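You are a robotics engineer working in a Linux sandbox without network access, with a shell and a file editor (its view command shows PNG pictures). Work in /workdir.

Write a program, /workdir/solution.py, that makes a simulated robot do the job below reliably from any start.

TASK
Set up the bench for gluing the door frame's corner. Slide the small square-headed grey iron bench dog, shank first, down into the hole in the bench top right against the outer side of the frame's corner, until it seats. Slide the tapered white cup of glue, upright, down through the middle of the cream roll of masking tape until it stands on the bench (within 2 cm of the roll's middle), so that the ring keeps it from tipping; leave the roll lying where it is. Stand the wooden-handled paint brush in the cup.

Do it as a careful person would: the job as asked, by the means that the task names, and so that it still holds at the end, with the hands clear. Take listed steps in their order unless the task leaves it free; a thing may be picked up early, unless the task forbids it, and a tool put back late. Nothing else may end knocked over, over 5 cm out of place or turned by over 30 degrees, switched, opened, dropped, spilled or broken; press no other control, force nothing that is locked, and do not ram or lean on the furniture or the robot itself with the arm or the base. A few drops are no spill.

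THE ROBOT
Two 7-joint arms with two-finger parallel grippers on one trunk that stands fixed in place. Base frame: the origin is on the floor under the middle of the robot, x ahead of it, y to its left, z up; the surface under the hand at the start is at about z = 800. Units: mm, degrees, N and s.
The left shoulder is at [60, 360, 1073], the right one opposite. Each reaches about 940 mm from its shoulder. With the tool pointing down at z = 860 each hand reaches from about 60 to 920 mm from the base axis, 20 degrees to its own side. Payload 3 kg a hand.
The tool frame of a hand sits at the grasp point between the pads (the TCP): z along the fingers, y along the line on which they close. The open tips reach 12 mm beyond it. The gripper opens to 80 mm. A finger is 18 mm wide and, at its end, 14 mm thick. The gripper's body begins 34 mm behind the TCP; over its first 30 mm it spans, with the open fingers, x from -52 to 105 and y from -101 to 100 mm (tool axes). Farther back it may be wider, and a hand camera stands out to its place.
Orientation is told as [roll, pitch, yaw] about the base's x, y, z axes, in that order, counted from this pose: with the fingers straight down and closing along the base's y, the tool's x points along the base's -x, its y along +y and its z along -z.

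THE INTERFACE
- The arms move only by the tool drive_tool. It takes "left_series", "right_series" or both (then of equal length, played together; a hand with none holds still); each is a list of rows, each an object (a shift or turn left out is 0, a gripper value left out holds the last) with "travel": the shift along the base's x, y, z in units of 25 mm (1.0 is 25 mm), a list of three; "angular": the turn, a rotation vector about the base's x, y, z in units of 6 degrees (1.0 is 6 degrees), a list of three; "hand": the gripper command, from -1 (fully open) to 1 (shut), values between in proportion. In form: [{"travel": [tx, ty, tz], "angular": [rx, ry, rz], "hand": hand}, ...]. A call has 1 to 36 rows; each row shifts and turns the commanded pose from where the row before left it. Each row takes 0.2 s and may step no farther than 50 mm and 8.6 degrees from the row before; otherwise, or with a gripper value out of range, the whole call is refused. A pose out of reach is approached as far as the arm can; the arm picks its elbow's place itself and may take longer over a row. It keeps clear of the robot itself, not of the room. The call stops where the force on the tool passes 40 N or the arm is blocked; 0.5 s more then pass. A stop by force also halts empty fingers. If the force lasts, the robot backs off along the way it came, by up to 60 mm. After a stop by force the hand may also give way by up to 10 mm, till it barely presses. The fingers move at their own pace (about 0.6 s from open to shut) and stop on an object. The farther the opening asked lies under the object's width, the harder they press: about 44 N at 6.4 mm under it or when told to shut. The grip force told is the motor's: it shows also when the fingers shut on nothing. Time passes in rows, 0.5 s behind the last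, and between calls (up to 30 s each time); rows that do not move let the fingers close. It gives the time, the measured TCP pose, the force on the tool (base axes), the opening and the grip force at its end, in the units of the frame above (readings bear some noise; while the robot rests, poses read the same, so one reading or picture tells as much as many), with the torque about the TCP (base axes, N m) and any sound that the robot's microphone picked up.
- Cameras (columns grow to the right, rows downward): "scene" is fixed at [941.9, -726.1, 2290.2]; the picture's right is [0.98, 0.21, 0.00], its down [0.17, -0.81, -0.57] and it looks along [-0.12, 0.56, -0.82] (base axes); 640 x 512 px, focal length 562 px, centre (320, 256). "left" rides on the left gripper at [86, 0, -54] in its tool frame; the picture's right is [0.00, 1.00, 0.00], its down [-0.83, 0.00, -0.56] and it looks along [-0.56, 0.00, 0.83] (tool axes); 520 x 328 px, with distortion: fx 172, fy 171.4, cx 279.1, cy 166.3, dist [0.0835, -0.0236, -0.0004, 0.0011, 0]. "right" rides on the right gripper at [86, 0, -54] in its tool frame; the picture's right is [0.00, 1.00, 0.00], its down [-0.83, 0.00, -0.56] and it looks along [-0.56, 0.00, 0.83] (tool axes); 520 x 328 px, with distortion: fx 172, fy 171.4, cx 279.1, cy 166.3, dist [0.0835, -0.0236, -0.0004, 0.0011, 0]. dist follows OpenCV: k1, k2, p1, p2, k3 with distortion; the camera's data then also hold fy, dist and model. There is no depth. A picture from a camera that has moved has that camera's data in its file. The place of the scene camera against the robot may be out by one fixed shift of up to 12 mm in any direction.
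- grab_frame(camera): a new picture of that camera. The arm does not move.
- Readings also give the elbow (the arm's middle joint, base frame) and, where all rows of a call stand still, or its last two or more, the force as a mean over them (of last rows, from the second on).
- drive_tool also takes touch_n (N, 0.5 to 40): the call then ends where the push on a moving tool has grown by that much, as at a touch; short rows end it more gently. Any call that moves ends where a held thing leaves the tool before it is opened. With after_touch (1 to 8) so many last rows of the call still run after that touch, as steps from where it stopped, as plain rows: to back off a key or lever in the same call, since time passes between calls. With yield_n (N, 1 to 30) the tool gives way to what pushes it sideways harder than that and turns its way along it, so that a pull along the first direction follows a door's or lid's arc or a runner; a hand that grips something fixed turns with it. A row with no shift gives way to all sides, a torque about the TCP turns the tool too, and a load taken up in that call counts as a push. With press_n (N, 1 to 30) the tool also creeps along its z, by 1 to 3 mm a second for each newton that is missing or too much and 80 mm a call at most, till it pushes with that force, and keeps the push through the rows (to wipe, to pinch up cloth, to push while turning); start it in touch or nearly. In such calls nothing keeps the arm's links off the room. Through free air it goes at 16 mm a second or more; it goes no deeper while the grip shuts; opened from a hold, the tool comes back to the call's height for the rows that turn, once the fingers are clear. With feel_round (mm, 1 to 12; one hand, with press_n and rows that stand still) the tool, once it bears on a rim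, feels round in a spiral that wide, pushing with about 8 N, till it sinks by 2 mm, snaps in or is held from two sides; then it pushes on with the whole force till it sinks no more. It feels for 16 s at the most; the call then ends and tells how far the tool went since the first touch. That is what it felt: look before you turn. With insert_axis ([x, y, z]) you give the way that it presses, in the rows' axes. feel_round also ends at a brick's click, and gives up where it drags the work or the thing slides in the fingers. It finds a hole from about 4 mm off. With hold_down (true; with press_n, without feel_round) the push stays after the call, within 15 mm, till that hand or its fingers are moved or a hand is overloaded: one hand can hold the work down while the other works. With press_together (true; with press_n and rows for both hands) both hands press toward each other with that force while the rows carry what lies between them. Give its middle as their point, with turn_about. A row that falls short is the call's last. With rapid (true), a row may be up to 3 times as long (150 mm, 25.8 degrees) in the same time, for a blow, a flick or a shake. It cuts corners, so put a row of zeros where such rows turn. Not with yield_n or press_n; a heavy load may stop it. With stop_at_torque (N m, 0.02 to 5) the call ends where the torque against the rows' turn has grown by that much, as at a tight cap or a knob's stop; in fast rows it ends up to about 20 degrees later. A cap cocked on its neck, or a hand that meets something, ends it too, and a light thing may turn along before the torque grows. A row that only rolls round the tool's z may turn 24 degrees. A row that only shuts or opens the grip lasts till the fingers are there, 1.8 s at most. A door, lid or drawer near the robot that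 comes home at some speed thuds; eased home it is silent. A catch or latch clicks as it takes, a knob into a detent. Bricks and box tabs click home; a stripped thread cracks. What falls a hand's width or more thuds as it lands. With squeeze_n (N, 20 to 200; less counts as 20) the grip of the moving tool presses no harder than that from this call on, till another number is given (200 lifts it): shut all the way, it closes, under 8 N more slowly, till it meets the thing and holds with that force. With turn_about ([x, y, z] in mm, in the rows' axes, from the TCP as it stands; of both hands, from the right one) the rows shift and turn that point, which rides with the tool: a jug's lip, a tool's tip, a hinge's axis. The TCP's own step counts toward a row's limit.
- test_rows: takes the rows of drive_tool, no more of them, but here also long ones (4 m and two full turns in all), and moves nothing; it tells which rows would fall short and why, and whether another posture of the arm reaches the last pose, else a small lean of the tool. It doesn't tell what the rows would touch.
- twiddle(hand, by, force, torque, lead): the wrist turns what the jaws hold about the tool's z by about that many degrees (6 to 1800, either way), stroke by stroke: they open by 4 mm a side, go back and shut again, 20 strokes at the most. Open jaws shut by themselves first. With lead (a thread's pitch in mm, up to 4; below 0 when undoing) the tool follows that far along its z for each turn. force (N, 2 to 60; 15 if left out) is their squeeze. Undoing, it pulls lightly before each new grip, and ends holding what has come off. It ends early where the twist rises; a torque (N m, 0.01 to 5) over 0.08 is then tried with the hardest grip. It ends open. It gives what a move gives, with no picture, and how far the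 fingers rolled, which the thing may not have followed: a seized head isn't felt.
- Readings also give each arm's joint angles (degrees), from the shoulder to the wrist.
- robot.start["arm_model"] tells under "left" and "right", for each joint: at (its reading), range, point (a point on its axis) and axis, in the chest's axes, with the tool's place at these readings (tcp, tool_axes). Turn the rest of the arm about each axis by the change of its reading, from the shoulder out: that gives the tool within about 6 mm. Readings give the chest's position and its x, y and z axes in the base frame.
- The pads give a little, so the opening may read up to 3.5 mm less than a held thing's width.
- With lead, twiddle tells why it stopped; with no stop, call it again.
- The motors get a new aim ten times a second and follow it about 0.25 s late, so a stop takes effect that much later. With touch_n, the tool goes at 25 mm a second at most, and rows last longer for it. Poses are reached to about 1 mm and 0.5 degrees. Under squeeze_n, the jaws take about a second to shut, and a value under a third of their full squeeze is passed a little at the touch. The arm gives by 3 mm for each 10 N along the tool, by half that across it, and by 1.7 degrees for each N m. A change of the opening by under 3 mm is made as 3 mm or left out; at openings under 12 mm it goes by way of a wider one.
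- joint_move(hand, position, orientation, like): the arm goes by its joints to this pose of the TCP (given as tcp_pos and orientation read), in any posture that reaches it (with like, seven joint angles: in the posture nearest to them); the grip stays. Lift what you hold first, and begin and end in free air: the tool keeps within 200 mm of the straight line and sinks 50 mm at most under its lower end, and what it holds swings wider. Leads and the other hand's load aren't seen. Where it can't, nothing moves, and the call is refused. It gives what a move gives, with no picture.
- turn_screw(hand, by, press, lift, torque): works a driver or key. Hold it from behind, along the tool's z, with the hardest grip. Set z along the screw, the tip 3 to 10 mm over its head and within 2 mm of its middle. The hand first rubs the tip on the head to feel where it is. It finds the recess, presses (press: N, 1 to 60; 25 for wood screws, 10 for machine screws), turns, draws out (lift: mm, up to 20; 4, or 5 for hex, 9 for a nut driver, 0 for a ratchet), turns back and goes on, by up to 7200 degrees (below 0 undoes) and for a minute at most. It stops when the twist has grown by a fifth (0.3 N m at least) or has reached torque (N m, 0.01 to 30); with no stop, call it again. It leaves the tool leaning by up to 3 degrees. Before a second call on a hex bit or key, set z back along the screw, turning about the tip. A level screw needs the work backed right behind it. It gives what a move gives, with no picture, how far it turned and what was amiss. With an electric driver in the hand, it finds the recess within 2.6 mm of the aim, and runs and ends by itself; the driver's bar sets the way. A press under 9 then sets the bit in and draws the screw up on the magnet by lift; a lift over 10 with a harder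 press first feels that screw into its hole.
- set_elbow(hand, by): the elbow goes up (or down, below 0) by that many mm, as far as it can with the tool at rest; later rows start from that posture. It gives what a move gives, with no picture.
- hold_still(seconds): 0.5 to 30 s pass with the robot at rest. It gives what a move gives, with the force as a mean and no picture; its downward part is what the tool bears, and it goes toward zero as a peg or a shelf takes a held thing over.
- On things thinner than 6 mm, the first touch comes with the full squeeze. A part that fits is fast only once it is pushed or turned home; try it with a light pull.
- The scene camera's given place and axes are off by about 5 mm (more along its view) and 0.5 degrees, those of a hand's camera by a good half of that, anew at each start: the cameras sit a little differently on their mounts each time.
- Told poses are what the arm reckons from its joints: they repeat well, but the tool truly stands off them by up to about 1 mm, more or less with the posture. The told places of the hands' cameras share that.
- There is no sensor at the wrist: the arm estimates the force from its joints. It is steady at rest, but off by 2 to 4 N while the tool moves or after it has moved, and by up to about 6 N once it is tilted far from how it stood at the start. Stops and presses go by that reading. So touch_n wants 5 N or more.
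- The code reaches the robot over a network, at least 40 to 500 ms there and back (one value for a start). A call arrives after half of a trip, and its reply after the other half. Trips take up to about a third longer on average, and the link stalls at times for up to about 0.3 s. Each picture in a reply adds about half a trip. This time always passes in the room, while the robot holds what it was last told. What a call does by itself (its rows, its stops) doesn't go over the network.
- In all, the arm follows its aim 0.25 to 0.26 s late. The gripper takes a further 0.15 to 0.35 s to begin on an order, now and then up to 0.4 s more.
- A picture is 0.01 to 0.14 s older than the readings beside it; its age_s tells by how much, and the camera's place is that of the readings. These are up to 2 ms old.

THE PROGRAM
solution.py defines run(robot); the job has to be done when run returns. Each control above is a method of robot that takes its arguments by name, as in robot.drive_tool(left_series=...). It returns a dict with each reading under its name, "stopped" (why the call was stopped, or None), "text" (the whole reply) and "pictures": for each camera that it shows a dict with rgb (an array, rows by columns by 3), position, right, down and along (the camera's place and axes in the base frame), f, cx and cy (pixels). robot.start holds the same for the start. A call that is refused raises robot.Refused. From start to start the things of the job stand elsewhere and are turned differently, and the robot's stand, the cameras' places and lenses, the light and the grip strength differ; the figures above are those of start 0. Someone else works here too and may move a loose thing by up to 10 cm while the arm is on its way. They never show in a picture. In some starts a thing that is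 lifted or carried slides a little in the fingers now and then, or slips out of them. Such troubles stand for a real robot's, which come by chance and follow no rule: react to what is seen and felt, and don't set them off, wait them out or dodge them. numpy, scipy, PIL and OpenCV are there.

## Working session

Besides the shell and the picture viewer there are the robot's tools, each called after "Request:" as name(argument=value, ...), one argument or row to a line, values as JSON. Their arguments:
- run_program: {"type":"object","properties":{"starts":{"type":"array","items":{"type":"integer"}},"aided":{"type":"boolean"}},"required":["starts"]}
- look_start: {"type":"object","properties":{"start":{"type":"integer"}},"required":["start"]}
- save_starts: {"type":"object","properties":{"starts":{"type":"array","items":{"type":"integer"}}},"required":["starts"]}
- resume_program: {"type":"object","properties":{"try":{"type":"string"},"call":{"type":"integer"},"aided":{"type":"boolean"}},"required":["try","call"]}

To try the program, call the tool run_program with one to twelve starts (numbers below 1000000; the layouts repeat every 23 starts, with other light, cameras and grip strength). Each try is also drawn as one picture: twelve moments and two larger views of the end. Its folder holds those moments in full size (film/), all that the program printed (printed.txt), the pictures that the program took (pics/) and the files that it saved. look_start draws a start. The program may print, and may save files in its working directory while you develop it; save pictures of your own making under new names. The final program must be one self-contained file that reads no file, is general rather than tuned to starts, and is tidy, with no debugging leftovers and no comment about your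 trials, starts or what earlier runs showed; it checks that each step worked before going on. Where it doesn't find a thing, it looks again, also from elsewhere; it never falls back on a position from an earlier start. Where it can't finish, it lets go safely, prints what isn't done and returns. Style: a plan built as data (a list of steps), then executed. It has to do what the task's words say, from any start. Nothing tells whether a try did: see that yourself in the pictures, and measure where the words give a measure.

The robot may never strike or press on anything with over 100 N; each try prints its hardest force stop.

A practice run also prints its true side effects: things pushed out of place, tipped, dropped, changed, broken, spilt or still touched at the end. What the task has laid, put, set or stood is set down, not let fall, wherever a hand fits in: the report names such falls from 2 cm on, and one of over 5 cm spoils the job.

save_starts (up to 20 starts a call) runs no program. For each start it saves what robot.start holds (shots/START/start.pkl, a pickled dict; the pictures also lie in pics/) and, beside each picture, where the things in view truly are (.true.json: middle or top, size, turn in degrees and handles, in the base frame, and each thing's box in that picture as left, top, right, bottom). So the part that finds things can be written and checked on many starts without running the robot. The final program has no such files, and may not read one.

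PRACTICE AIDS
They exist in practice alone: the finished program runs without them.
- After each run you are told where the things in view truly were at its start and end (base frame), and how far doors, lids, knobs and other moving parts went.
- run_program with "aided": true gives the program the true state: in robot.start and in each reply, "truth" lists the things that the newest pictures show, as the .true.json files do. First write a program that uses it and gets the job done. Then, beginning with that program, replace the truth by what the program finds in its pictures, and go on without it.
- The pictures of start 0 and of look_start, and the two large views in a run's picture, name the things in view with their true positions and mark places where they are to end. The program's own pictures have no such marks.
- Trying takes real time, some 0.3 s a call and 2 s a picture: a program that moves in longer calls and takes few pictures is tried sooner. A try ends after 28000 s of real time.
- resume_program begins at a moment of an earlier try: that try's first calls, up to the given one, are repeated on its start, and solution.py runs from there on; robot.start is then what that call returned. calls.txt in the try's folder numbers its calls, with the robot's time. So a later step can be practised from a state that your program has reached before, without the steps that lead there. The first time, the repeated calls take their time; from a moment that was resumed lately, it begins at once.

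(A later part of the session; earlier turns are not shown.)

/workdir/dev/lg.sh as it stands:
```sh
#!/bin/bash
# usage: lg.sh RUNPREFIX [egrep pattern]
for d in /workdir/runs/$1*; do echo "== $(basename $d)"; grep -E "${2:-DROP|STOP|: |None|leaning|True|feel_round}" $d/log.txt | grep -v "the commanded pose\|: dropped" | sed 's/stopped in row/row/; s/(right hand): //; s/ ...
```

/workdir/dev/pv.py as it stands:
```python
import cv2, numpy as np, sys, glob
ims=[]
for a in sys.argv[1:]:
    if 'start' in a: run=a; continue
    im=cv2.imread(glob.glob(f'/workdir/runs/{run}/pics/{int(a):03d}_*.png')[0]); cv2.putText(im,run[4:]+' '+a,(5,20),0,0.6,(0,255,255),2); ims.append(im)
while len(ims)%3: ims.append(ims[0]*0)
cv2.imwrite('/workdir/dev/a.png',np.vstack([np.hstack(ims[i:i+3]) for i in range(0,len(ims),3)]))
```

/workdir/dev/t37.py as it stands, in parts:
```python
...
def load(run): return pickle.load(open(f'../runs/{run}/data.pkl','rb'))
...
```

Request:
run_program(
  starts=[15,8,13,0,4,9,12,16,17,19,20,21],
  aided=true,
)

```text
start 15: the program ran to its end; ended at 663 s after 462 calls; force stops 0; side effects: none; picture: runs/048_start15/film.png
truly, at the start (base frame, mm): iron bench dog middle [535.0, -256.0, 837.0], turned 30.0 degrees; dog hole top [648.0, -130.0, 760.0], turned -90.0 degrees; glue cup middle [387.0, 96.0, 838.0], turned 97.0 degrees; bench end top [1130.0, 500.0, 800.0], turned -90.0 degrees; paint brush middle [606.0, 337.0, 808.0], turned -82.0 degrees
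truly, at the end (base frame, mm): iron bench dog middle [535.0, -256.0, 837.0], turned 30.0 degrees; dog hole top [648.0, -130.0, 760.0], turned -90.0 degrees; glue cup middle [809.0, 423.0, 838.0], turned 95.0 degrees; bench end top [1130.0, 500.0, 800.0], turned -90.0 degrees; paint brush middle [879.0, 519.0, 816.0], turned -89.0 degrees; packing block middle [350.0, 650.0, 820.0], turned -90.0 degrees; packing block middle [500.0, 650.0, 820.0], turned -90.0 degrees; tape measure middle [587.0, -490.0, 833.0], turned -90.0 degrees

start 8: the program ran to its end; ended at 502 s after 348 calls; force stops 0; side effects: none; picture: runs/048_start8/film.png
truly, at the start (base frame, mm): iron bench dog middle [523.0, -331.0, 837.0], turned -92.0 degrees; dog hole top [598.0, -130.0, 760.0], turned -90.0 degrees; glue cup middle [503.0, -119.0, 838.0], turned 127.0 degrees; bench end top [1080.0, 500.0, 800.0], turned -90.0 degrees; paint brush middle [478.0, 99.0, 808.0], turned 131.0 degrees; tape measure middle [537.0, -490.0, 833.0], turned -90.0 degrees
truly, at the end (base frame, mm): iron bench dog middle [523.0, -331.0, 837.0], turned -92.0 degrees; dog hole top [598.0, -130.0, 760.0], turned -90.0 degrees; glue cup middle [827.0, 323.0, 838.0], turned 129.0 degrees; bench end top [1080.0, 500.0, 800.0], turned -90.0 degrees; paint brush middle [950.0, 428.0, 815.0], turned -159.0 degrees; packing block middle [450.0, 650.0, 820.0], turned -90.0 degrees; packing block middle [300.0, 650.0, 820.0], turned -90.0 degrees; tape measure middle [537.0, -490.0, 833.0], turned -90.0 degrees

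start 13: the program ran to its end; ended at 318 s after 182 calls; force stops 0; side effects: none; picture: runs/048_start13/film.png
truly, at the start (base frame, mm): iron bench dog middle [556.0, -254.0, 837.0], turned -153.0 degrees; dog hole top [598.0, -80.0, 760.0], turned -90.0 degrees; glue cup middle [345.0, 158.0, 838.0], turned -92.0 degrees; bench end top [1080.0, 550.0, 800.0], turned -90.0 degrees; paint brush middle [343.0, 407.0, 808.0], turned 124.0 degrees; masking tape middle [641.0, 475.0, 812.0], turned -90.0 degrees; tape measure middle [537.0, -440.0, 833.0], turned -90.0 degrees
truly, at the end (base frame, mm): iron bench dog middle [556.0, -254.0, 837.0], turned -153.0 degrees; dog hole top [598.0, -80.0, 760.0], turned -90.0 degrees; glue cup middle [643.0, 475.0, 838.0], turned -90.0 degrees; bench end top [1080.0, 550.0, 800.0], turned -90.0 degrees; paint brush middle [623.0, 499.0, 908.0], turned -50.0 degrees; packing block middle [450.0, 700.0, 820.0], turned -90.0 degrees; packing block middle [300.0, 700.0, 820.0], turned -90.0 degrees; tape measure middle [537.0, -440.0, 833.0], turned -90.0 degrees

start 0: the program ran to its end; ended at 450 s after 258 calls; force stops 0; side effects: none; picture: runs/048_start0/film.png
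truly, at the start (base frame, mm): iron bench dog middle [454.0, -259.0, 837.0], turned 21.0 degrees; dog hole top [598.0, -80.0, 760.0], turned -90.0 degrees; glue cup middle [455.0, -90.0, 838.0], turned 171.0 degrees; bench end top [1080.0, 550.0, 800.0], turned -90.0 degrees; paint brush middle [452.0, 206.0, 808.0], turned 173.0 degrees; masking tape middle [777.0, 303.0, 812.0], turned -90.0 degrees; tape measure middle [537.0, -440.0, 833.0], turned -90.0 degrees
truly, at the end (base frame, mm): iron bench dog middle [454.0, -259.0, 837.0], turned 21.0 degrees; dog hole top [598.0, -80.0, 760.0], turned -90.0 degrees; glue cup middle [786.0, 297.0, 838.0], turned 174.0 degrees; bench end top [1080.0, 550.0, 800.0], turned -90.0 degrees; paint brush middle [763.0, 320.0, 907.0], turned -44.0 degrees; packing block middle [450.0, 700.0, 820.0], turned -90.0 degrees; packing block middle [300.0, 700.0, 820.0], turned -90.0 degrees; tape measure middle [537.0, -440.0, 833.0], turned -90.0 degrees

start 4: the program ran to its end; ended at 370 s after 242 calls; force stops 0; side effects: none; picture: runs/048_start4/film.png
truly, at the start (base frame, mm): iron bench dog middle [581.0, -384.0, 837.0], turned 48.0 degrees; dog hole top [598.0, -130.0, 760.0], turned -90.0 degrees; glue cup middle [503.0, -155.0, 838.0], turned -85.0 degrees; bench end top [1080.0, 500.0, 800.0], turned -90.0 degrees; paint brush middle [311.0, 230.0, 808.0], turned -151.0 degrees; tape measure middle [537.0, -490.0, 833.0], turned -90.0 degrees; masking tape middle [661.0, 336.0, 812.0], turned -90.0 degrees
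truly, at the end (base frame, mm): iron bench dog middle [581.0, -384.0, 837.0], turned 48.0 degrees; dog hole top [598.0, -130.0, 760.0], turned -90.0 degrees; glue cup middle [665.0, 336.0, 838.0], turned -85.0 degrees; bench end top [1080.0, 500.0, 800.0], turned -90.0 degrees; paint brush middle [657.0, 367.0, 908.0], turned -75.0 degrees; packing block middle [450.0, 650.0, 820.0], turned -90.0 degrees; packing block middle [300.0, 650.0, 820.0], turned -90.0 degrees; tape measure middle [537.0, -490.0, 833.0], turned -90.0 degrees

start 9: the program ran to its end; ended at 457 s after 261 calls; force stops 0; side effects: none; picture: runs/048_start9/film.png
truly, at the start (base frame, mm): iron bench dog middle [546.0, -104.0, 837.0], turned -49.0 degrees; dog hole top [648.0, -30.0, 760.0], turned -90.0 degrees; glue cup middle [717.0, 348.0, 838.0], turned 46.0 degrees; bench end top [1130.0, 600.0, 800.0], turned -90.0 degrees; paint brush middle [583.0, 146.0, 808.0], turned -76.0 degrees
truly, at the end (base frame, mm): iron bench dog middle [546.0, -104.0, 837.0], turned -49.0 degrees; dog hole top [648.0, -30.0, 760.0], turned -90.0 degrees; glue cup middle [843.0, 445.0, 838.0], turned 45.0 degrees; bench end top [1130.0, 600.0, 800.0], turned -90.0 degrees; paint brush middle [834.0, 414.0, 908.0], turned 74.0 degrees; packing block middle [350.0, 750.0, 820.0], turned -90.0 degrees; packing block middle [500.0, 750.0, 820.0], turned -90.0 degrees; tape measure middle [587.0, -390.0, 833.0], turned -90.0 degrees

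start 12: the program ran to its end; ended at 345 s after 208 calls; force stops 0; side effects: none; picture: runs/048_start12/film.png
truly, at the start (base frame, mm): iron bench dog middle [504.0, -441.0, 837.0], turned 140.0 degrees; dog hole top [598.0, -180.0, 760.0], turned -90.0 degrees; glue cup middle [416.0, -33.0, 838.0], turned -162.0 degrees; bench end top [1080.0, 450.0, 800.0], turned -90.0 degrees; paint brush middle [418.0, 150.0, 808.0], turned 64.0 degrees; masking tape middle [759.0, 388.0, 812.0], turned -90.0 degrees
truly, at the end (base frame, mm): iron bench dog middle [504.0, -441.0, 837.0], turned 140.0 degrees; dog hole top [598.0, -180.0, 760.0], turned -90.0 degrees; glue cup middle [760.0, 388.0, 838.0], turned -162.0 degrees; bench end top [1080.0, 450.0, 800.0], turned -90.0 degrees; paint brush middle [753.0, 420.0, 908.0], turned -78.0 degrees; packing block middle [450.0, 600.0, 820.0], turned -90.0 degrees; packing block middle [300.0, 600.0, 820.0], turned -90.0 degrees; tape measure middle [537.0, -540.0, 833.0], turned -90.0 degrees

start 16: the program ran to its end; ended at 259 s after 178 calls; force stops 0; side effects: none; picture: runs/048_start16/film.png
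truly, at the start (base frame, mm): iron bench dog middle [469.0, -231.0, 837.0], turned -45.0 degrees; dog hole top [598.0, -80.0, 760.0], turned -90.0 degrees; glue cup middle [550.0, 154.0, 838.0], turned -68.0 degrees; bench end top [1080.0, 550.0, 800.0], turned -90.0 degrees; paint brush middle [480.0, 447.0, 808.0], turned 116.0 degrees; masking tape middle [693.0, 303.0, 812.0], turned -90.0 degrees
truly, at the end (base frame, mm): iron bench dog middle [469.0, -231.0, 837.0], turned -45.0 degrees; dog hole top [598.0, -80.0, 760.0], turned -90.0 degrees; glue cup middle [696.0, 303.0, 838.0], turned -69.0 degrees; bench end top [1080.0, 550.0, 800.0], turned -90.0 degrees; paint brush middle [683.0, 332.0, 908.0], turned -65.0 degrees; packing block middle [450.0, 700.0, 820.0], turned -90.0 degrees; packing block middle [300.0, 700.0, 820.0], turned -90.0 degrees; tape measure middle [537.0, -440.0, 833.0], turned -90.0 degrees

start 17: the program ran to its end; ended at 336 s after 210 calls; force stops 0; side effects: none; picture: runs/048_start17/film.png
truly, at the start (base frame, mm): iron bench dog middle [526.0, -299.0, 837.0], turned 176.0 degrees; dog hole top [648.0, -130.0, 760.0], turned -90.0 degrees; glue cup middle [573.0, 83.0, 838.0], turned 128.0 degrees; bench end top [1130.0, 500.0, 800.0], turned -90.0 degrees; paint brush middle [611.0, 279.0, 808.0], turned 85.0 degrees; tape measure middle [587.0, -490.0, 833.0], turned -90.0 degrees; masking tape middle [728.0, 313.0, 812.0], turned -90.0 degrees
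truly, at the end (base frame, mm): iron bench dog middle [526.0, -299.0, 837.0], turned 176.0 degrees; dog hole top [648.0, -130.0, 760.0], turned -90.0 degrees; glue cup middle [732.0, 310.0, 838.0], turned 128.0 degrees; bench end top [1130.0, 500.0, 800.0], turned -90.0 degrees; paint brush middle [728.0, 341.0, 908.0], turned -82.0 degrees; packing block middle [350.0, 650.0, 820.0], turned -90.0 degrees; packing block middle [500.0, 650.0, 820.0], turned -90.0 degrees; tape measure middle [587.0, -490.0, 833.0], turned -90.0 degrees

start 19: the program ran to its end; ended at 328 s after 210 calls; force stops 0; side effects: none; picture: runs/048_start19/film.png
truly, at the start (base frame, mm): iron bench dog middle [550.0, -182.0, 837.0], turned 177.0 degrees; dog hole top [598.0, -80.0, 760.0], turned -90.0 degrees; glue cup middle [445.0, -107.0, 838.0], turned 21.0 degrees; bench end top [1080.0, 550.0, 800.0], turned -90.0 degrees; paint brush middle [583.0, 465.0, 808.0], turned 79.0 degrees; masking tape middle [670.0, 224.0, 812.0], turned -90.0 degrees; tape measure middle [537.0, -440.0, 833.0], turned -90.0 degrees
truly, at the end (base frame, mm): iron bench dog middle [550.0, -182.0, 837.0], turned 177.0 degrees; dog hole top [598.0, -80.0, 760.0], turned -90.0 degrees; glue cup middle [672.0, 223.0, 838.0], turned 20.0 degrees; bench end top [1080.0, 550.0, 800.0], turned -90.0 degrees; paint brush middle [666.0, 254.0, 908.0], turned -80.0 degrees; packing block middle [450.0, 700.0, 820.0], turned -90.0 degrees; packing block middle [300.0, 700.0, 820.0], turned -90.0 degrees; tape measure middle [537.0, -440.0, 833.0], turned -90.0 degrees

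start 20: the program ran to its end; ended at 476 s after 272 calls; force stops 0; side effects: none; picture: runs/048_start20/film.png
truly, at the start (base frame, mm): iron bench dog middle [491.0, -450.0, 837.0], turned -99.0 degrees; dog hole top [598.0, -80.0, 760.0], turned -90.0 degrees; glue cup middle [369.0, 165.0, 838.0], turned 86.0 degrees; bench end top [1080.0, 550.0, 800.0], turned -90.0 degrees; paint brush middle [522.0, 442.0, 808.0], turned -29.0 degrees; masking tape middle [745.0, 277.0, 812.0], turned -90.0 degrees
truly, at the end (base frame, mm): iron bench dog middle [491.0, -450.0, 837.0], turned -99.0 degrees; dog hole top [598.0, -80.0, 760.0], turned -90.0 degrees; glue cup middle [744.0, 274.0, 838.0], turned 83.0 degrees; bench end top [1080.0, 550.0, 800.0], turned -90.0 degrees; paint brush middle [730.0, 302.0, 908.0], turned -62.0 degrees; packing block middle [450.0, 700.0, 820.0], turned -90.0 degrees; packing block middle [300.0, 700.0, 820.0], turned -90.0 degrees; tape measure middle [537.0, -440.0, 833.0], turned -90.0 degrees

start 21: the program ran to its end; ended at 292 s after 186 calls; force stops 0; side effects: none; picture: runs/048_start21/film.png
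truly, at the start (base frame, mm): iron bench dog middle [463.0, -179.0, 837.0], turned -3.0 degrees; dog hole top [598.0, -80.0, 760.0], turned -90.0 degrees; glue cup middle [413.0, 278.0, 838.0], turned 66.0 degrees; bench end top [1080.0, 550.0, 800.0], turned -90.0 degrees; paint brush middle [509.0, 450.0, 808.0], turned -120.0 degrees
truly, at the end (base frame, mm): iron bench dog middle [463.0, -179.0, 837.0], turned -3.0 degrees; dog hole top [598.0, -80.0, 760.0], turned -90.0 degrees; glue cup middle [804.0, 204.0, 838.0], turned 95.0 degrees; bench end top [1080.0, 550.0, 800.0], turned -90.0 degrees; paint brush middle [804.0, 236.0, 908.0], turned -89.0 degrees; packing block middle [450.0, 700.0, 820.0], turned -90.0 degrees; packing block middle [300.0, 700.0, 820.0], turned -90.0 degrees; tape measure middle [537.0, -440.0, 833.0], turned -90.0 degrees
```

```bash
cd /workdir; dev/lg.sh 048 'DROP|STOP|: |None|leaning|brush_stands' 150
```

```text
== 048_start0
[222] STOP [530.3 263.9 900.6] row 9 the held thing left the tool; the comman
[223] DROP brush row 26 [489.0, 248.0, 808.0] tilt 0 yaw 168.0
[228] brush_stands False #24
stand the brush in the cup: the hand met something on its way down to the brush
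[266] brush_stands False #29
[309] STOP [585.7 296.7 903.3] row 9 the held thing left the tool; the comman
[314] brush_stands False #35
[417] brush score: 0.36 [[546.0, 213.0, 1111.0], [547.0, 392.0, 1111.0]] #50
[435] brush score: 0.65 [[498.0, 183.0, 1070.0], [498.0, 422.0, 1070.0]] #52
[444] brush_stands True #55
Done: the dog is seated, the cup stands in the roll and the brush in the cup.
== 048_start12
[202] DROP brush row 28 [644.0, 278.0, 808.0] tilt 0 yaw 73.0
[218] brush score: 0.26 [[525.0, 297.0, 1110.0], [527.0, 477.0, 1111.0]] #26
[233] brush score: 0.17 [[477.0, 267.0, 1070.0], [477.0, 507.0, 1069.0]] #28
[248] brush score: 0.24 [[615.0, 237.0, 1177.0], [617.0, 537.0, 1177.0]] #30
[257] brush score: 0.33 [[615.0, 317.0, 1177.0], [616.0, 457.0, 1178.0]] #32
[257] brush_stands False #32
[335] brush score: 0.80 [[527.0, 296.0, 1111.0], [528.0, 478.0, 1111.0]] #44
[342] brush_stands True #47
Done: the dog is seated, the cup stands in the roll and the brush in the cup.
== 048_start13
[217] DROP brush row 20 [590.0, 397.0, 808.0] tilt 0 yaw 130.0
[220] brush_stands False #24
[307] brush score: 0.70 [[412.0, 384.0, 1113.0], [412.0, 563.0, 1112.0]] #37
[315] brush_stands True #40
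Done: the dog is seated, the cup stands in the roll and the brush in the cup.
== 048_start15
[185] DROP brush row 27 [879.0, 519.0, 816.0] tilt 28 yaw -89.0
[198] brush score: 0.19 [[576.0, 334.0, 1112.0], [576.0, 513.0, 1114.0]] #26
[212] brush score: 0.19 [[527.0, 304.0, 1073.0], [526.0, 544.0, 1071.0]] #28
[226] brush score: 0.30 [[666.0, 274.0, 1180.0], [667.0, 572.0, 1180.0]] #30
[235] brush score: 0.28 [[666.0, 353.0, 1180.0], [667.0, 494.0, 1180.0]] #32
[235] brush_stands False #32
[252] confirm None #36
[268] confirm None #40
stand the brush in the cup: the brush is nowhere to be seen
[342] brush score: 0.21 [[577.0, 332.0, 1113.0], [577.0, 514.0, 1113.0]] #53
[356] brush score: 0.16 [[527.0, 304.0, 1071.0], [527.0, 544.0, 1071.0]] #55
[368] brush score: 0.27 [[667.0, 273.0, 1180.0], [668.0, 574.0, 1180.0]] #57
[377] brush score: 0.33 [[667.0, 354.0, 1179.0], [667.0, 494.0, 1181.0]] #59
[377] brush_stands False #59
[392] confirm None #63
[408] confirm None #67
stand the brush in the cup: the brush is nowhere to be seen
[479] brush score: 0.22 [[576.0, 335.0, 1113.0], [576.0, 514.0, 1113.0]] #80
[492] brush score: 0.17 [[527.0, 303.0, 1071.0], [527.0, 544.0, 1072.0]] #82
[505] brush score: 0.31 [[667.0, 274.0, 1180.0], [667.0, 574.0, 1180.0]] #84
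[514] brush score: 0.29 [[667.0, 354.0, 1181.0], [667.0, 494.0, 1180.0]] #86
[514] brush_stands False #86
[528] confirm None #90
[544] confirm None #94
stand the brush in the cup: the brush is nowhere to be seen
[614] brush score: 0.20 [[576.0, 334.0, 1112.0], [576.0, 514.0, 1112.0]] #107
[628] brush score: 0.18 [[527.0, 305.0, 1071.0], [527.0, 545.0, 1071.0]] #109
[641] brush score: 0.30 [[667.0, 275.0, 1180.0], [667.0, 574.0, 1180.0]] #111
[650] brush score: 0.25 [[667.0, 355.0, 1180.0], [667.0, 494.0, 1180.0]] #113
[650] brush_stands False #113
Not done: stand the brush in the cup.
== 048_start16
[172] STOP [504.1 383.8 877.2] row 6 the held thing left the tool; the comman
[173] DROP brush row 23 [484.0, 434.0, 808.0] tilt 0 yaw 115.0
[177] brush_stands False #24
[247] brush score: 0.73 [[460.0, 212.0, 1110.0], [462.0, 391.0, 1111.0]] #36
[253] brush_stands True #39
Done: the dog is seated, the cup stands in the roll and the brush in the cup.
== 048_start17
[194] DROP brush row 21 [641.0, 267.0, 808.0] tilt 0 yaw 98.0
[209] brush score: 0.21 [[497.0, 220.0, 1115.0], [496.0, 400.0, 1113.0]] #26
[225] brush score: 0.14 [[446.0, 191.0, 1072.0], [446.0, 430.0, 1073.0]] #28
[239] brush score: 0.26 [[587.0, 159.0, 1180.0], [588.0, 460.0, 1180.0]] #30
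[249] brush score: 0.39 [[586.0, 240.0, 1181.0], [587.0, 380.0, 1180.0]] #32
[249] brush_stands False #32
[325] brush score: 0.75 [[499.0, 218.0, 1114.0], [499.0, 398.0, 1113.0]] #44
[332] brush_stands True #47
Done: the dog is seated, the cup stands in the roll and the brush in the cup.
== 048_start19
[191] DROP brush row 20 [598.0, 128.0, 808.0] tilt 0 yaw 102.0
[206] brush score: 0.18 [[439.0, 137.0, 1115.0], [439.0, 318.0, 1115.0]] #26
[221] brush score: 0.17 [[388.0, 108.0, 1074.0], [420.0, 347.0, 1095.0]] #28
[234] brush score: 0.23 [[530.0, 77.0, 1183.0], [529.0, 377.0, 1181.0]] #30
[243] brush score: 0.31 [[530.0, 158.0, 1183.0], [530.0, 297.0, 1182.0]] #32
[243] brush_stands False #32
[317] brush score: 0.83 [[439.0, 136.0, 1116.0], [439.0, 316.0, 1116.0]] #44
[323] brush_stands True #47
Done: the dog is seated, the cup stands in the roll and the brush in the cup.
== 048_start20
stand the brush in the cup: the hand met something on its way down to the brush
[203] brush_stands False #23
[252] DROP brush row 31 [917.0, 242.0, 808.0] tilt 179 yaw -152.0
[266] brush score: 0.23 [[510.0, 185.0, 1114.0], [511.0, 365.0, 1114.0]] #31
[282] brush score: 0.10 [[461.0, 154.0, 1071.0], [461.0, 394.0, 1071.0]] #33
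[297] brush score: 0.25 [[601.0, 125.0, 1181.0], [601.0, 425.0, 1180.0]] #35
[307] brush score: 0.29 [[602.0, 205.0, 1181.0], [602.0, 344.0, 1181.0]] #37
[307] brush_stands False #37
[326] plan None 1.6s
[377] brush_stands False #43
[462] brush score: 0.74 [[508.0, 185.0, 1113.0], [508.0, 365.0, 1114.0]] #55
[470] brush_stands True #58
Done: the dog is seated, the cup stands in the roll and the brush in the cup.
== 048_start21
[195] STOP [535.8 479.5 863.9] row 4 the held thing left the tool; the comman
[197] DROP brush row 24 [512.0, 450.0, 808.0] tilt 0 yaw -121.0
[201] brush_stands False #24
[281] brush score: 0.75 [[569.0, 113.0, 1114.0], [570.0, 291.0, 1114.0]] #36
[288] brush_stands True #39
Done: the dog is seated, the cup stands in the roll and the brush in the cup.
== 048_start4
stand the brush in the cup: the brush is not between the fingers
[187] brush_stands False #24
[236] DROP brush row 26 [760.0, 244.0, 808.0] tilt 179 yaw -166.0
[250] brush score: 0.18 [[432.0, 246.0, 1112.0], [432.0, 427.0, 1112.0]] #33
[265] brush score: 0.17 [[383.0, 218.0, 1072.0], [413.0, 457.0, 1091.0]] #35
[277] brush score: 0.21 [[522.0, 187.0, 1178.0], [522.0, 487.0, 1178.0]] #37
[286] brush score: 0.35 [[521.0, 267.0, 1176.0], [522.0, 406.0, 1178.0]] #39
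[286] brush_stands False #39
[358] brush score: 0.72 [[433.0, 246.0, 1111.0], [434.0, 426.0, 1111.0]] #51
[365] brush_stands True #54
Done: the dog is seated, the cup stands in the roll and the brush in the cup.
== 048_start8
[190] DROP brush row 31 [832.0, 324.0, 980.0] tilt 85 yaw -165.0
[205] brush score: 0.24 [[599.0, 232.0, 1112.0], [599.0, 412.0, 1111.0]] #26
[220] brush score: 0.13 [[550.0, 203.0, 1070.0], [549.0, 442.0, 1071.0]] #28
[234] brush score: 0.27 [[688.0, 171.0, 1178.0], [690.0, 471.0, 1178.0]] #30
[244] brush score: 0.28 [[688.0, 251.0, 1178.0], [689.0, 392.0, 1177.0]] #32
[244] brush_stands False #32
[266] plan None 1.7s
[266] plan None 8.2s
stand the brush in the cup: no hand can get at the brush
[266] brush_stands False #38
[291] confirm None #42
[306] confirm None #46
[376] confirm None #59
[382] confirm None #61
stand the brush in the cup: the brush is nowhere to be seen
[382] brush_stands False #61
[397] confirm None #65
[412] confirm None #69
[487] confirm None #82
stand the brush in the cup: the brush is nowhere to be seen
[487] brush_stands False #82
Not done: stand the brush in the cup.
== 048_start9
[217] DROP brush row 28 [767.0, 440.0, 808.0] tilt 0 yaw -108.0
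[232] brush score: 0.21 [[616.0, 354.0, 1110.0], [616.0, 533.0, 1110.0]] #26
[246] brush score: 0.12 [[566.0, 324.0, 1070.0], [567.0, 563.0, 1069.0]] #28
[261] brush score: 0.30 [[704.0, 294.0, 1175.0], [658.0, 592.0, 1146.0]] #30
[271] brush score: 0.36 [[704.0, 374.0, 1175.0], [705.0, 513.0, 1176.0]] #32
[271] brush_stands False #32
[311] confirm None #38
[323] plan None 0.0s
[356] brush_stands False #42
[445] brush score: 0.71 [[615.0, 351.0, 1110.0], [616.0, 530.0, 1109.0]] #54
[453] brush_stands True #57
Done: the dog is seated, the cup stands in the roll and the brush in the cup.
```

View /workdir/runs/048_start15/film.png

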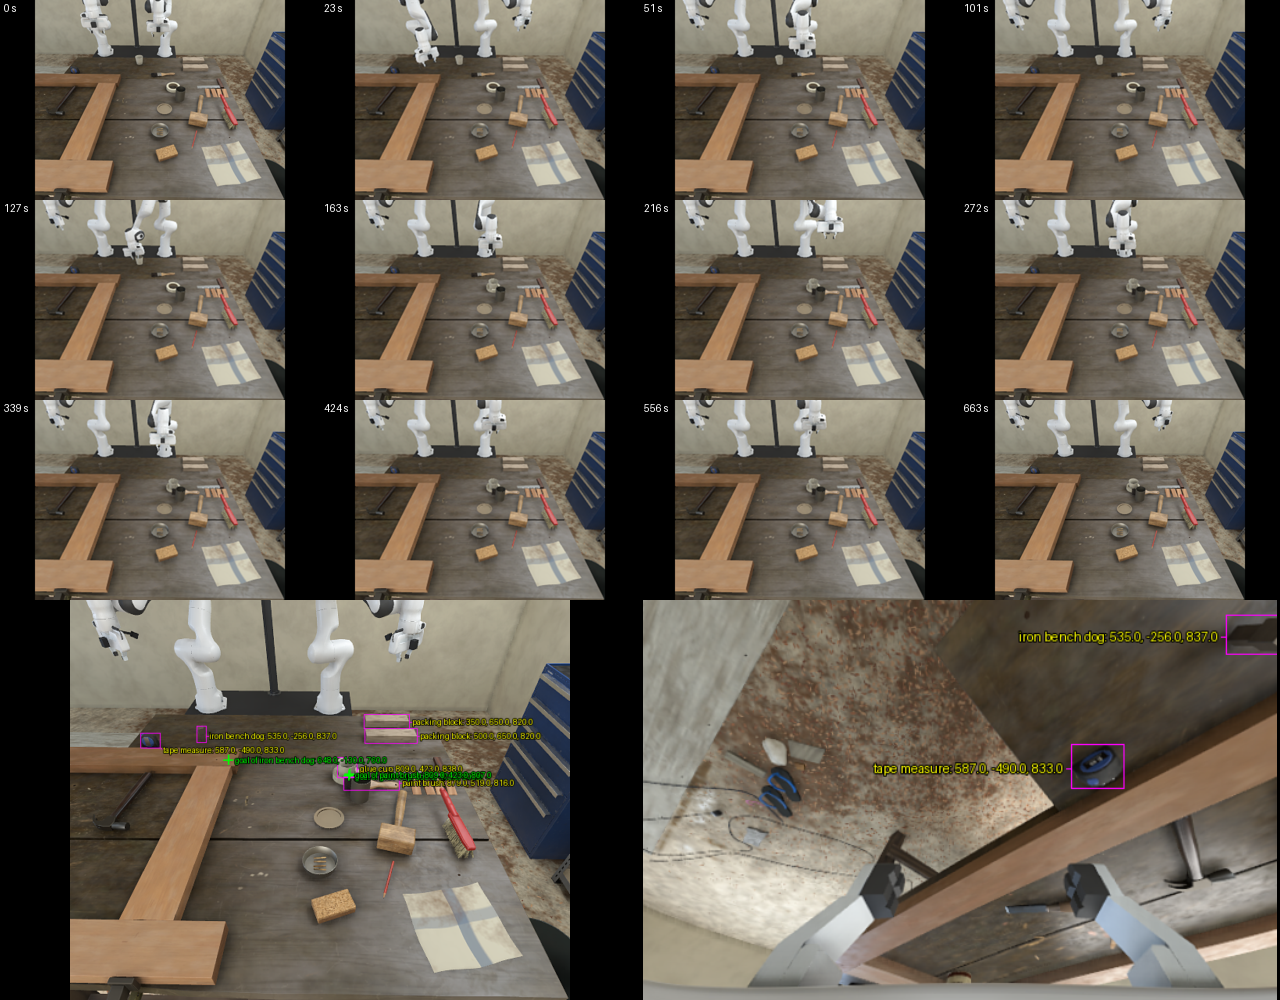

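```bash
cd /workdir; sed -n '/^\[314/,$p' runs/048_start0/log.txt | cut -c1-170; echo; sed -n '/brush_stands False #32/,$p' runs/048_start9/log.txt | cut -c1-170;  echo; sed -n '/brush_stands False #32/,$p' runs/048_start8/log.txt | cut -c1-170; python3 dev/pv.py 048_start0 49 50 51 52 048_start8 37 38
```

```text
[314] brush_stands False #35
[324] cup_stands True #37
[335] confirm BRUSH [561.6 277.1] yaw 163 sup 0.93 err [ 0.6 -0.9] #39
[335] plan left grip 0 yaw 163 swing -30 tip 90 to [779.3 302.7 807. ] q [  6.  30.   4. 115.  -5.  50.  -3.] 0.2s
[356] picked w 22.8 f 44 sup 0.98 held err [0.6 0.8 0.5] tilt 0 #41
[362] carried held err [-5.   6.9 -4.8] tilt 95 [ -22.   22.   21.  108.   99.   45. -130.]
[364] regarded held err [-0.2  1.9 -1.1] tilt 95 #42
[374] lowered dz -2.1 [ 1.3 -0.8 -1.7] held err [-1.1  2.3 -2.1] tilt 96
[386] at rest False
[400] at rest True
[417] brush score: 0.36 [[546.0, 213.0, 1111.0], [547.0, 392.0, 1111.0]] #50
[435] brush score: 0.65 [[498.0, 183.0, 1070.0], [498.0, 422.0, 1070.0]] #52
[444] at rest True
[444] brush_stands True #55
Done: the dog is seated, the cup stands in the roll and the brush in the cup.
iron bench dog [454.0, -259.0, 837.0] tilt 0; glue cup [786.0, 297.0, 838.0] tilt 0; paint brush [763.0, 320.0, 907.0] tilt 112; 

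[271] brush_stands False #32
[286] cup_stands True #34
[311] confirm None #38
[323] plan None 0.0s
[323] plan left grip 12 yaw -108 swing 0 tip 0 to [490.  375.6 800. ] q [  4.  43.  -4.  96. -35.  39. -79.] 0.2s
[344] picked w 50.4 f 43 sup 0.99 held err [ 0.3 -1.3  0.5] tilt 0 #42
[348] carried held err [ 0.2 -1.1  0.2] tilt 0 [ 47.   7. -34. 152. -49.  29. -50.]
[353] lowered dz 0.0 [-0.3  1.3  4.1] held err [ 0.1 -1.1  0.5] tilt 0
[356] brush_stands False #42
[367] cup_stands True #44
[379] confirm BRUSH [479.3 338.4] yaw -107 sup 0.92 err [ 1.3 -1.6] #46
[379] plan left grip 2 yaw -107 swing 0 tip 90 to [845.  442.6 807. ] q [  -4.   13.    1.  147.   22.   25. -131.] 1.2s
[399] picked w 22.9 f 43 sup 0.93 held err [ 0.2 -0.   0.4] tilt 1 #48
[406] carried held err [ 0.8 -1.3  0.4] tilt 90 [ 38.  54. -48.  77. -52.  56. -69.]
[408] regarded held err [ 1.1 -0.3 -0.5] tilt 90 #49
[417] lowered dz -0.5 [-1.2  2.1  5. ] held err [ 0.7 -0.8 -0.5] tilt 89
[429] at rest True
[445] brush score: 0.71 [[615.0, 351.0, 1110.0], [616.0, 530.0, 1109.0]] #54
[453] at rest True
[453] brush_stands True #57
Done: the dog is seated, the cup stands in the roll and the brush in the cup.
iron bench dog [546.0, -104.0, 837.0] tilt 0; glue cup [843.0, 445.0, 838.0] tilt 0; paint brush [834.0, 414.0, 908.0] tilt 111; 

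[244] brush_stands False #32
[253] cup_stands True #34
[260] confirm BRUSH [957.1 426.1] yaw -158 sup 0.67 err [ 7.1 -1.9] #36
[266] plan None 1.7s
[266] plan None 8.2s
stand the brush in the cup: no hand can get at the brush
[266] brush_stands False #38
[285] cup_stands True #40
[291] confirm None #42
[306] confirm None #46
[376] confirm None #59
[382] confirm None #61
stand the brush in the cup: the brush is nowhere to be seen
[382] brush_stands False #61
[391] cup_stands True #63
[397] confirm None #65
[412] confirm None #69
[487] confirm None #82
stand the brush in the cup: the brush is nowhere to be seen
[487] brush_stands False #82
[498] cup_stands True #84
Not done: stand the brush in the cup.
iron bench dog [523.0, -331.0, 837.0] tilt 0; glue cup [827.0, 323.0, 838.0] tilt 0; paint brush [950.0, 428.0, 815.0] tilt 152; Traceback (most recent call last):
  File "/workdir/dev/pv.py", line 5, in <module>
    im=cv2.imread(glob.glob(f'/workdir/runs/{run}/pics/{int(a):03d}_*.png')[0]); cv2.putText(im,run[4:]+' '+a,(5,20),0,0.6,(0,255,255),2); ims.append(im)
                  ~~~~~~~~~~~~~~~~~~~~~~~~~~~~~~~~~~~~~~~~~~~~~~~~~~~~~~~~~^^^
IndexError: list index out of range
```

View /workdir/dev/a.png

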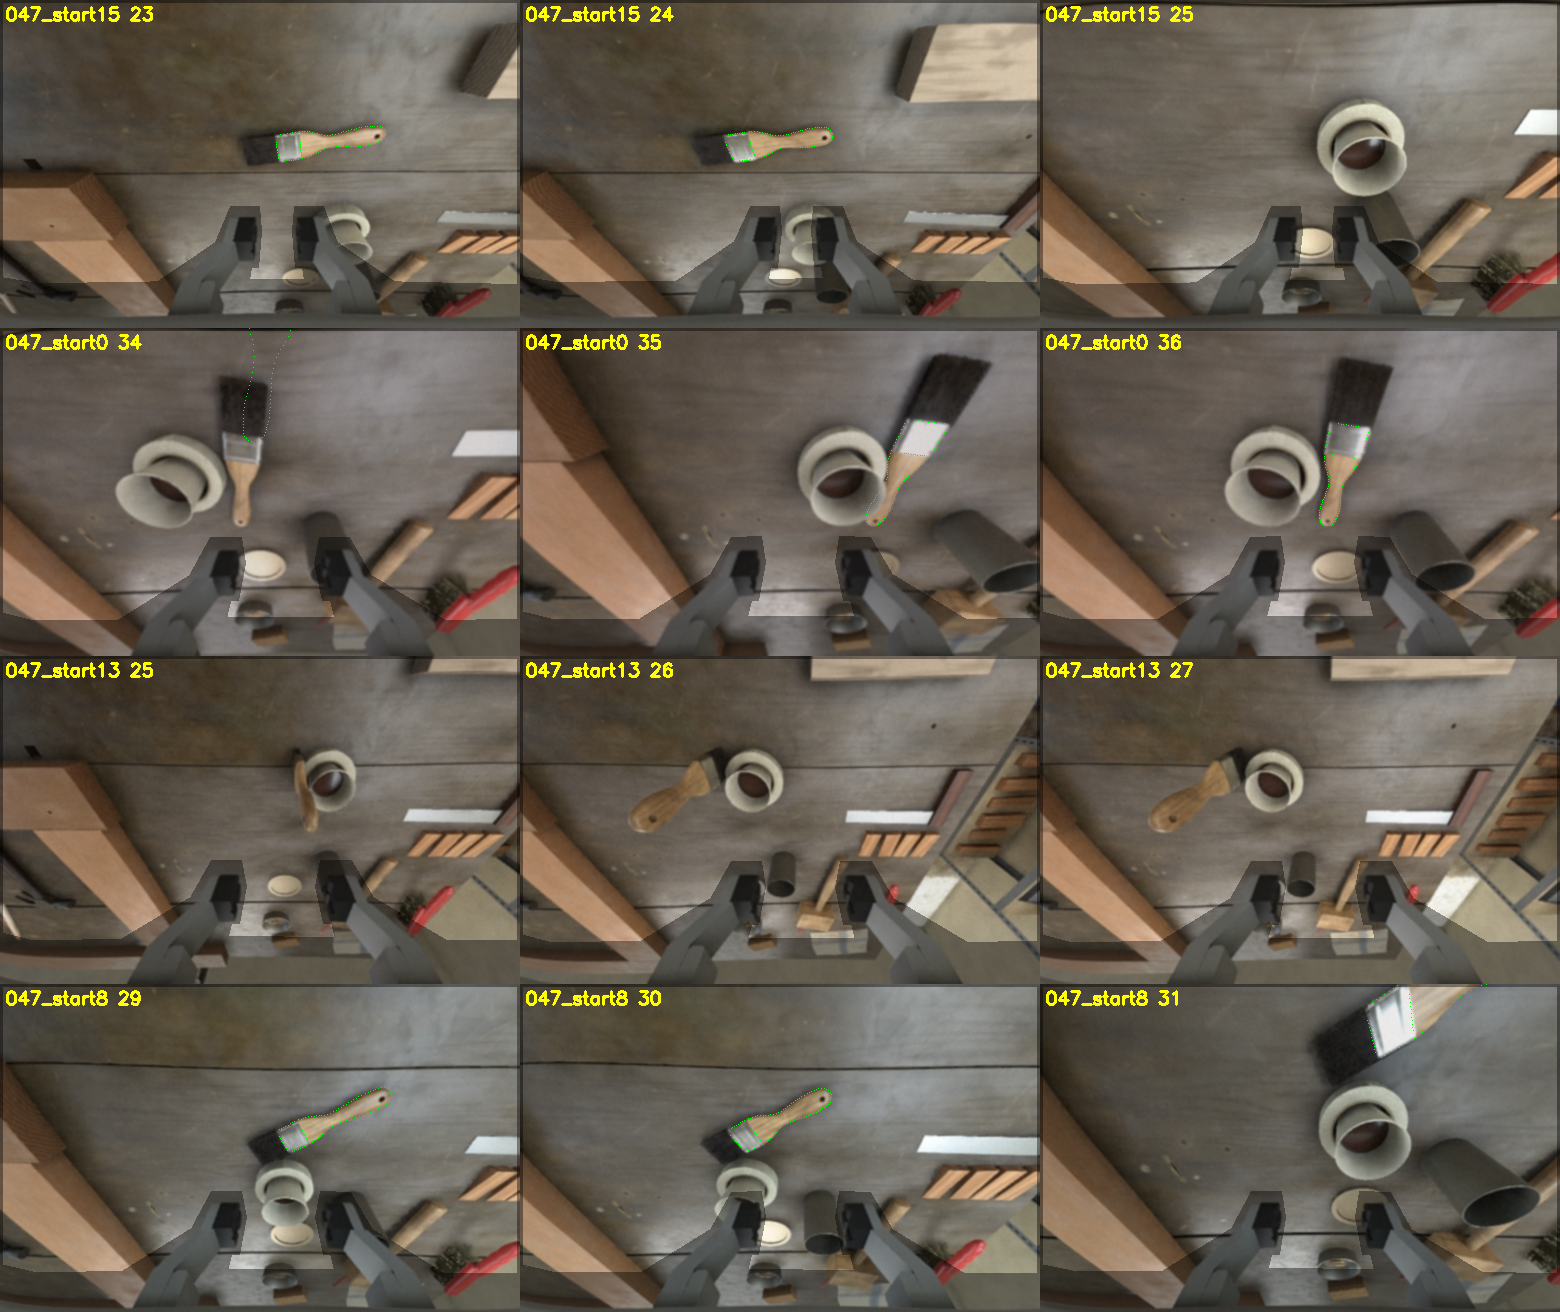

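```bash
cd /workdir/dev; cat > pd.py <<'EOF'
import cv2, numpy as np, sys, pickle
ims=[]
for a in sys.argv[1:]:
    if 'start' in a: run=a; D=pickle.load(open(f'/workdir/runs/{run}/data.pkl','rb')); continue
    im=np.ascontiguousarray(D[int(a)]['pic']['rgb'][...,::-1]); cv2.putText(im,run+' '+a,(5,20),0,0.6,(0,255,255),2); ims.append(im)
while len(ims)%3: ims.append(ims[0]*0)
cv2.imwrite('/workdir/dev/a.png',np.vstack([np.hstack(ims[i:i+3]) for i in range(0,len(ims),3)]))
EOF
python3 pd.py 048_start0 49 50 51 52 048_start8 37 38 048_start15 33 34 048_start9 36
```

```text
(no output)
```

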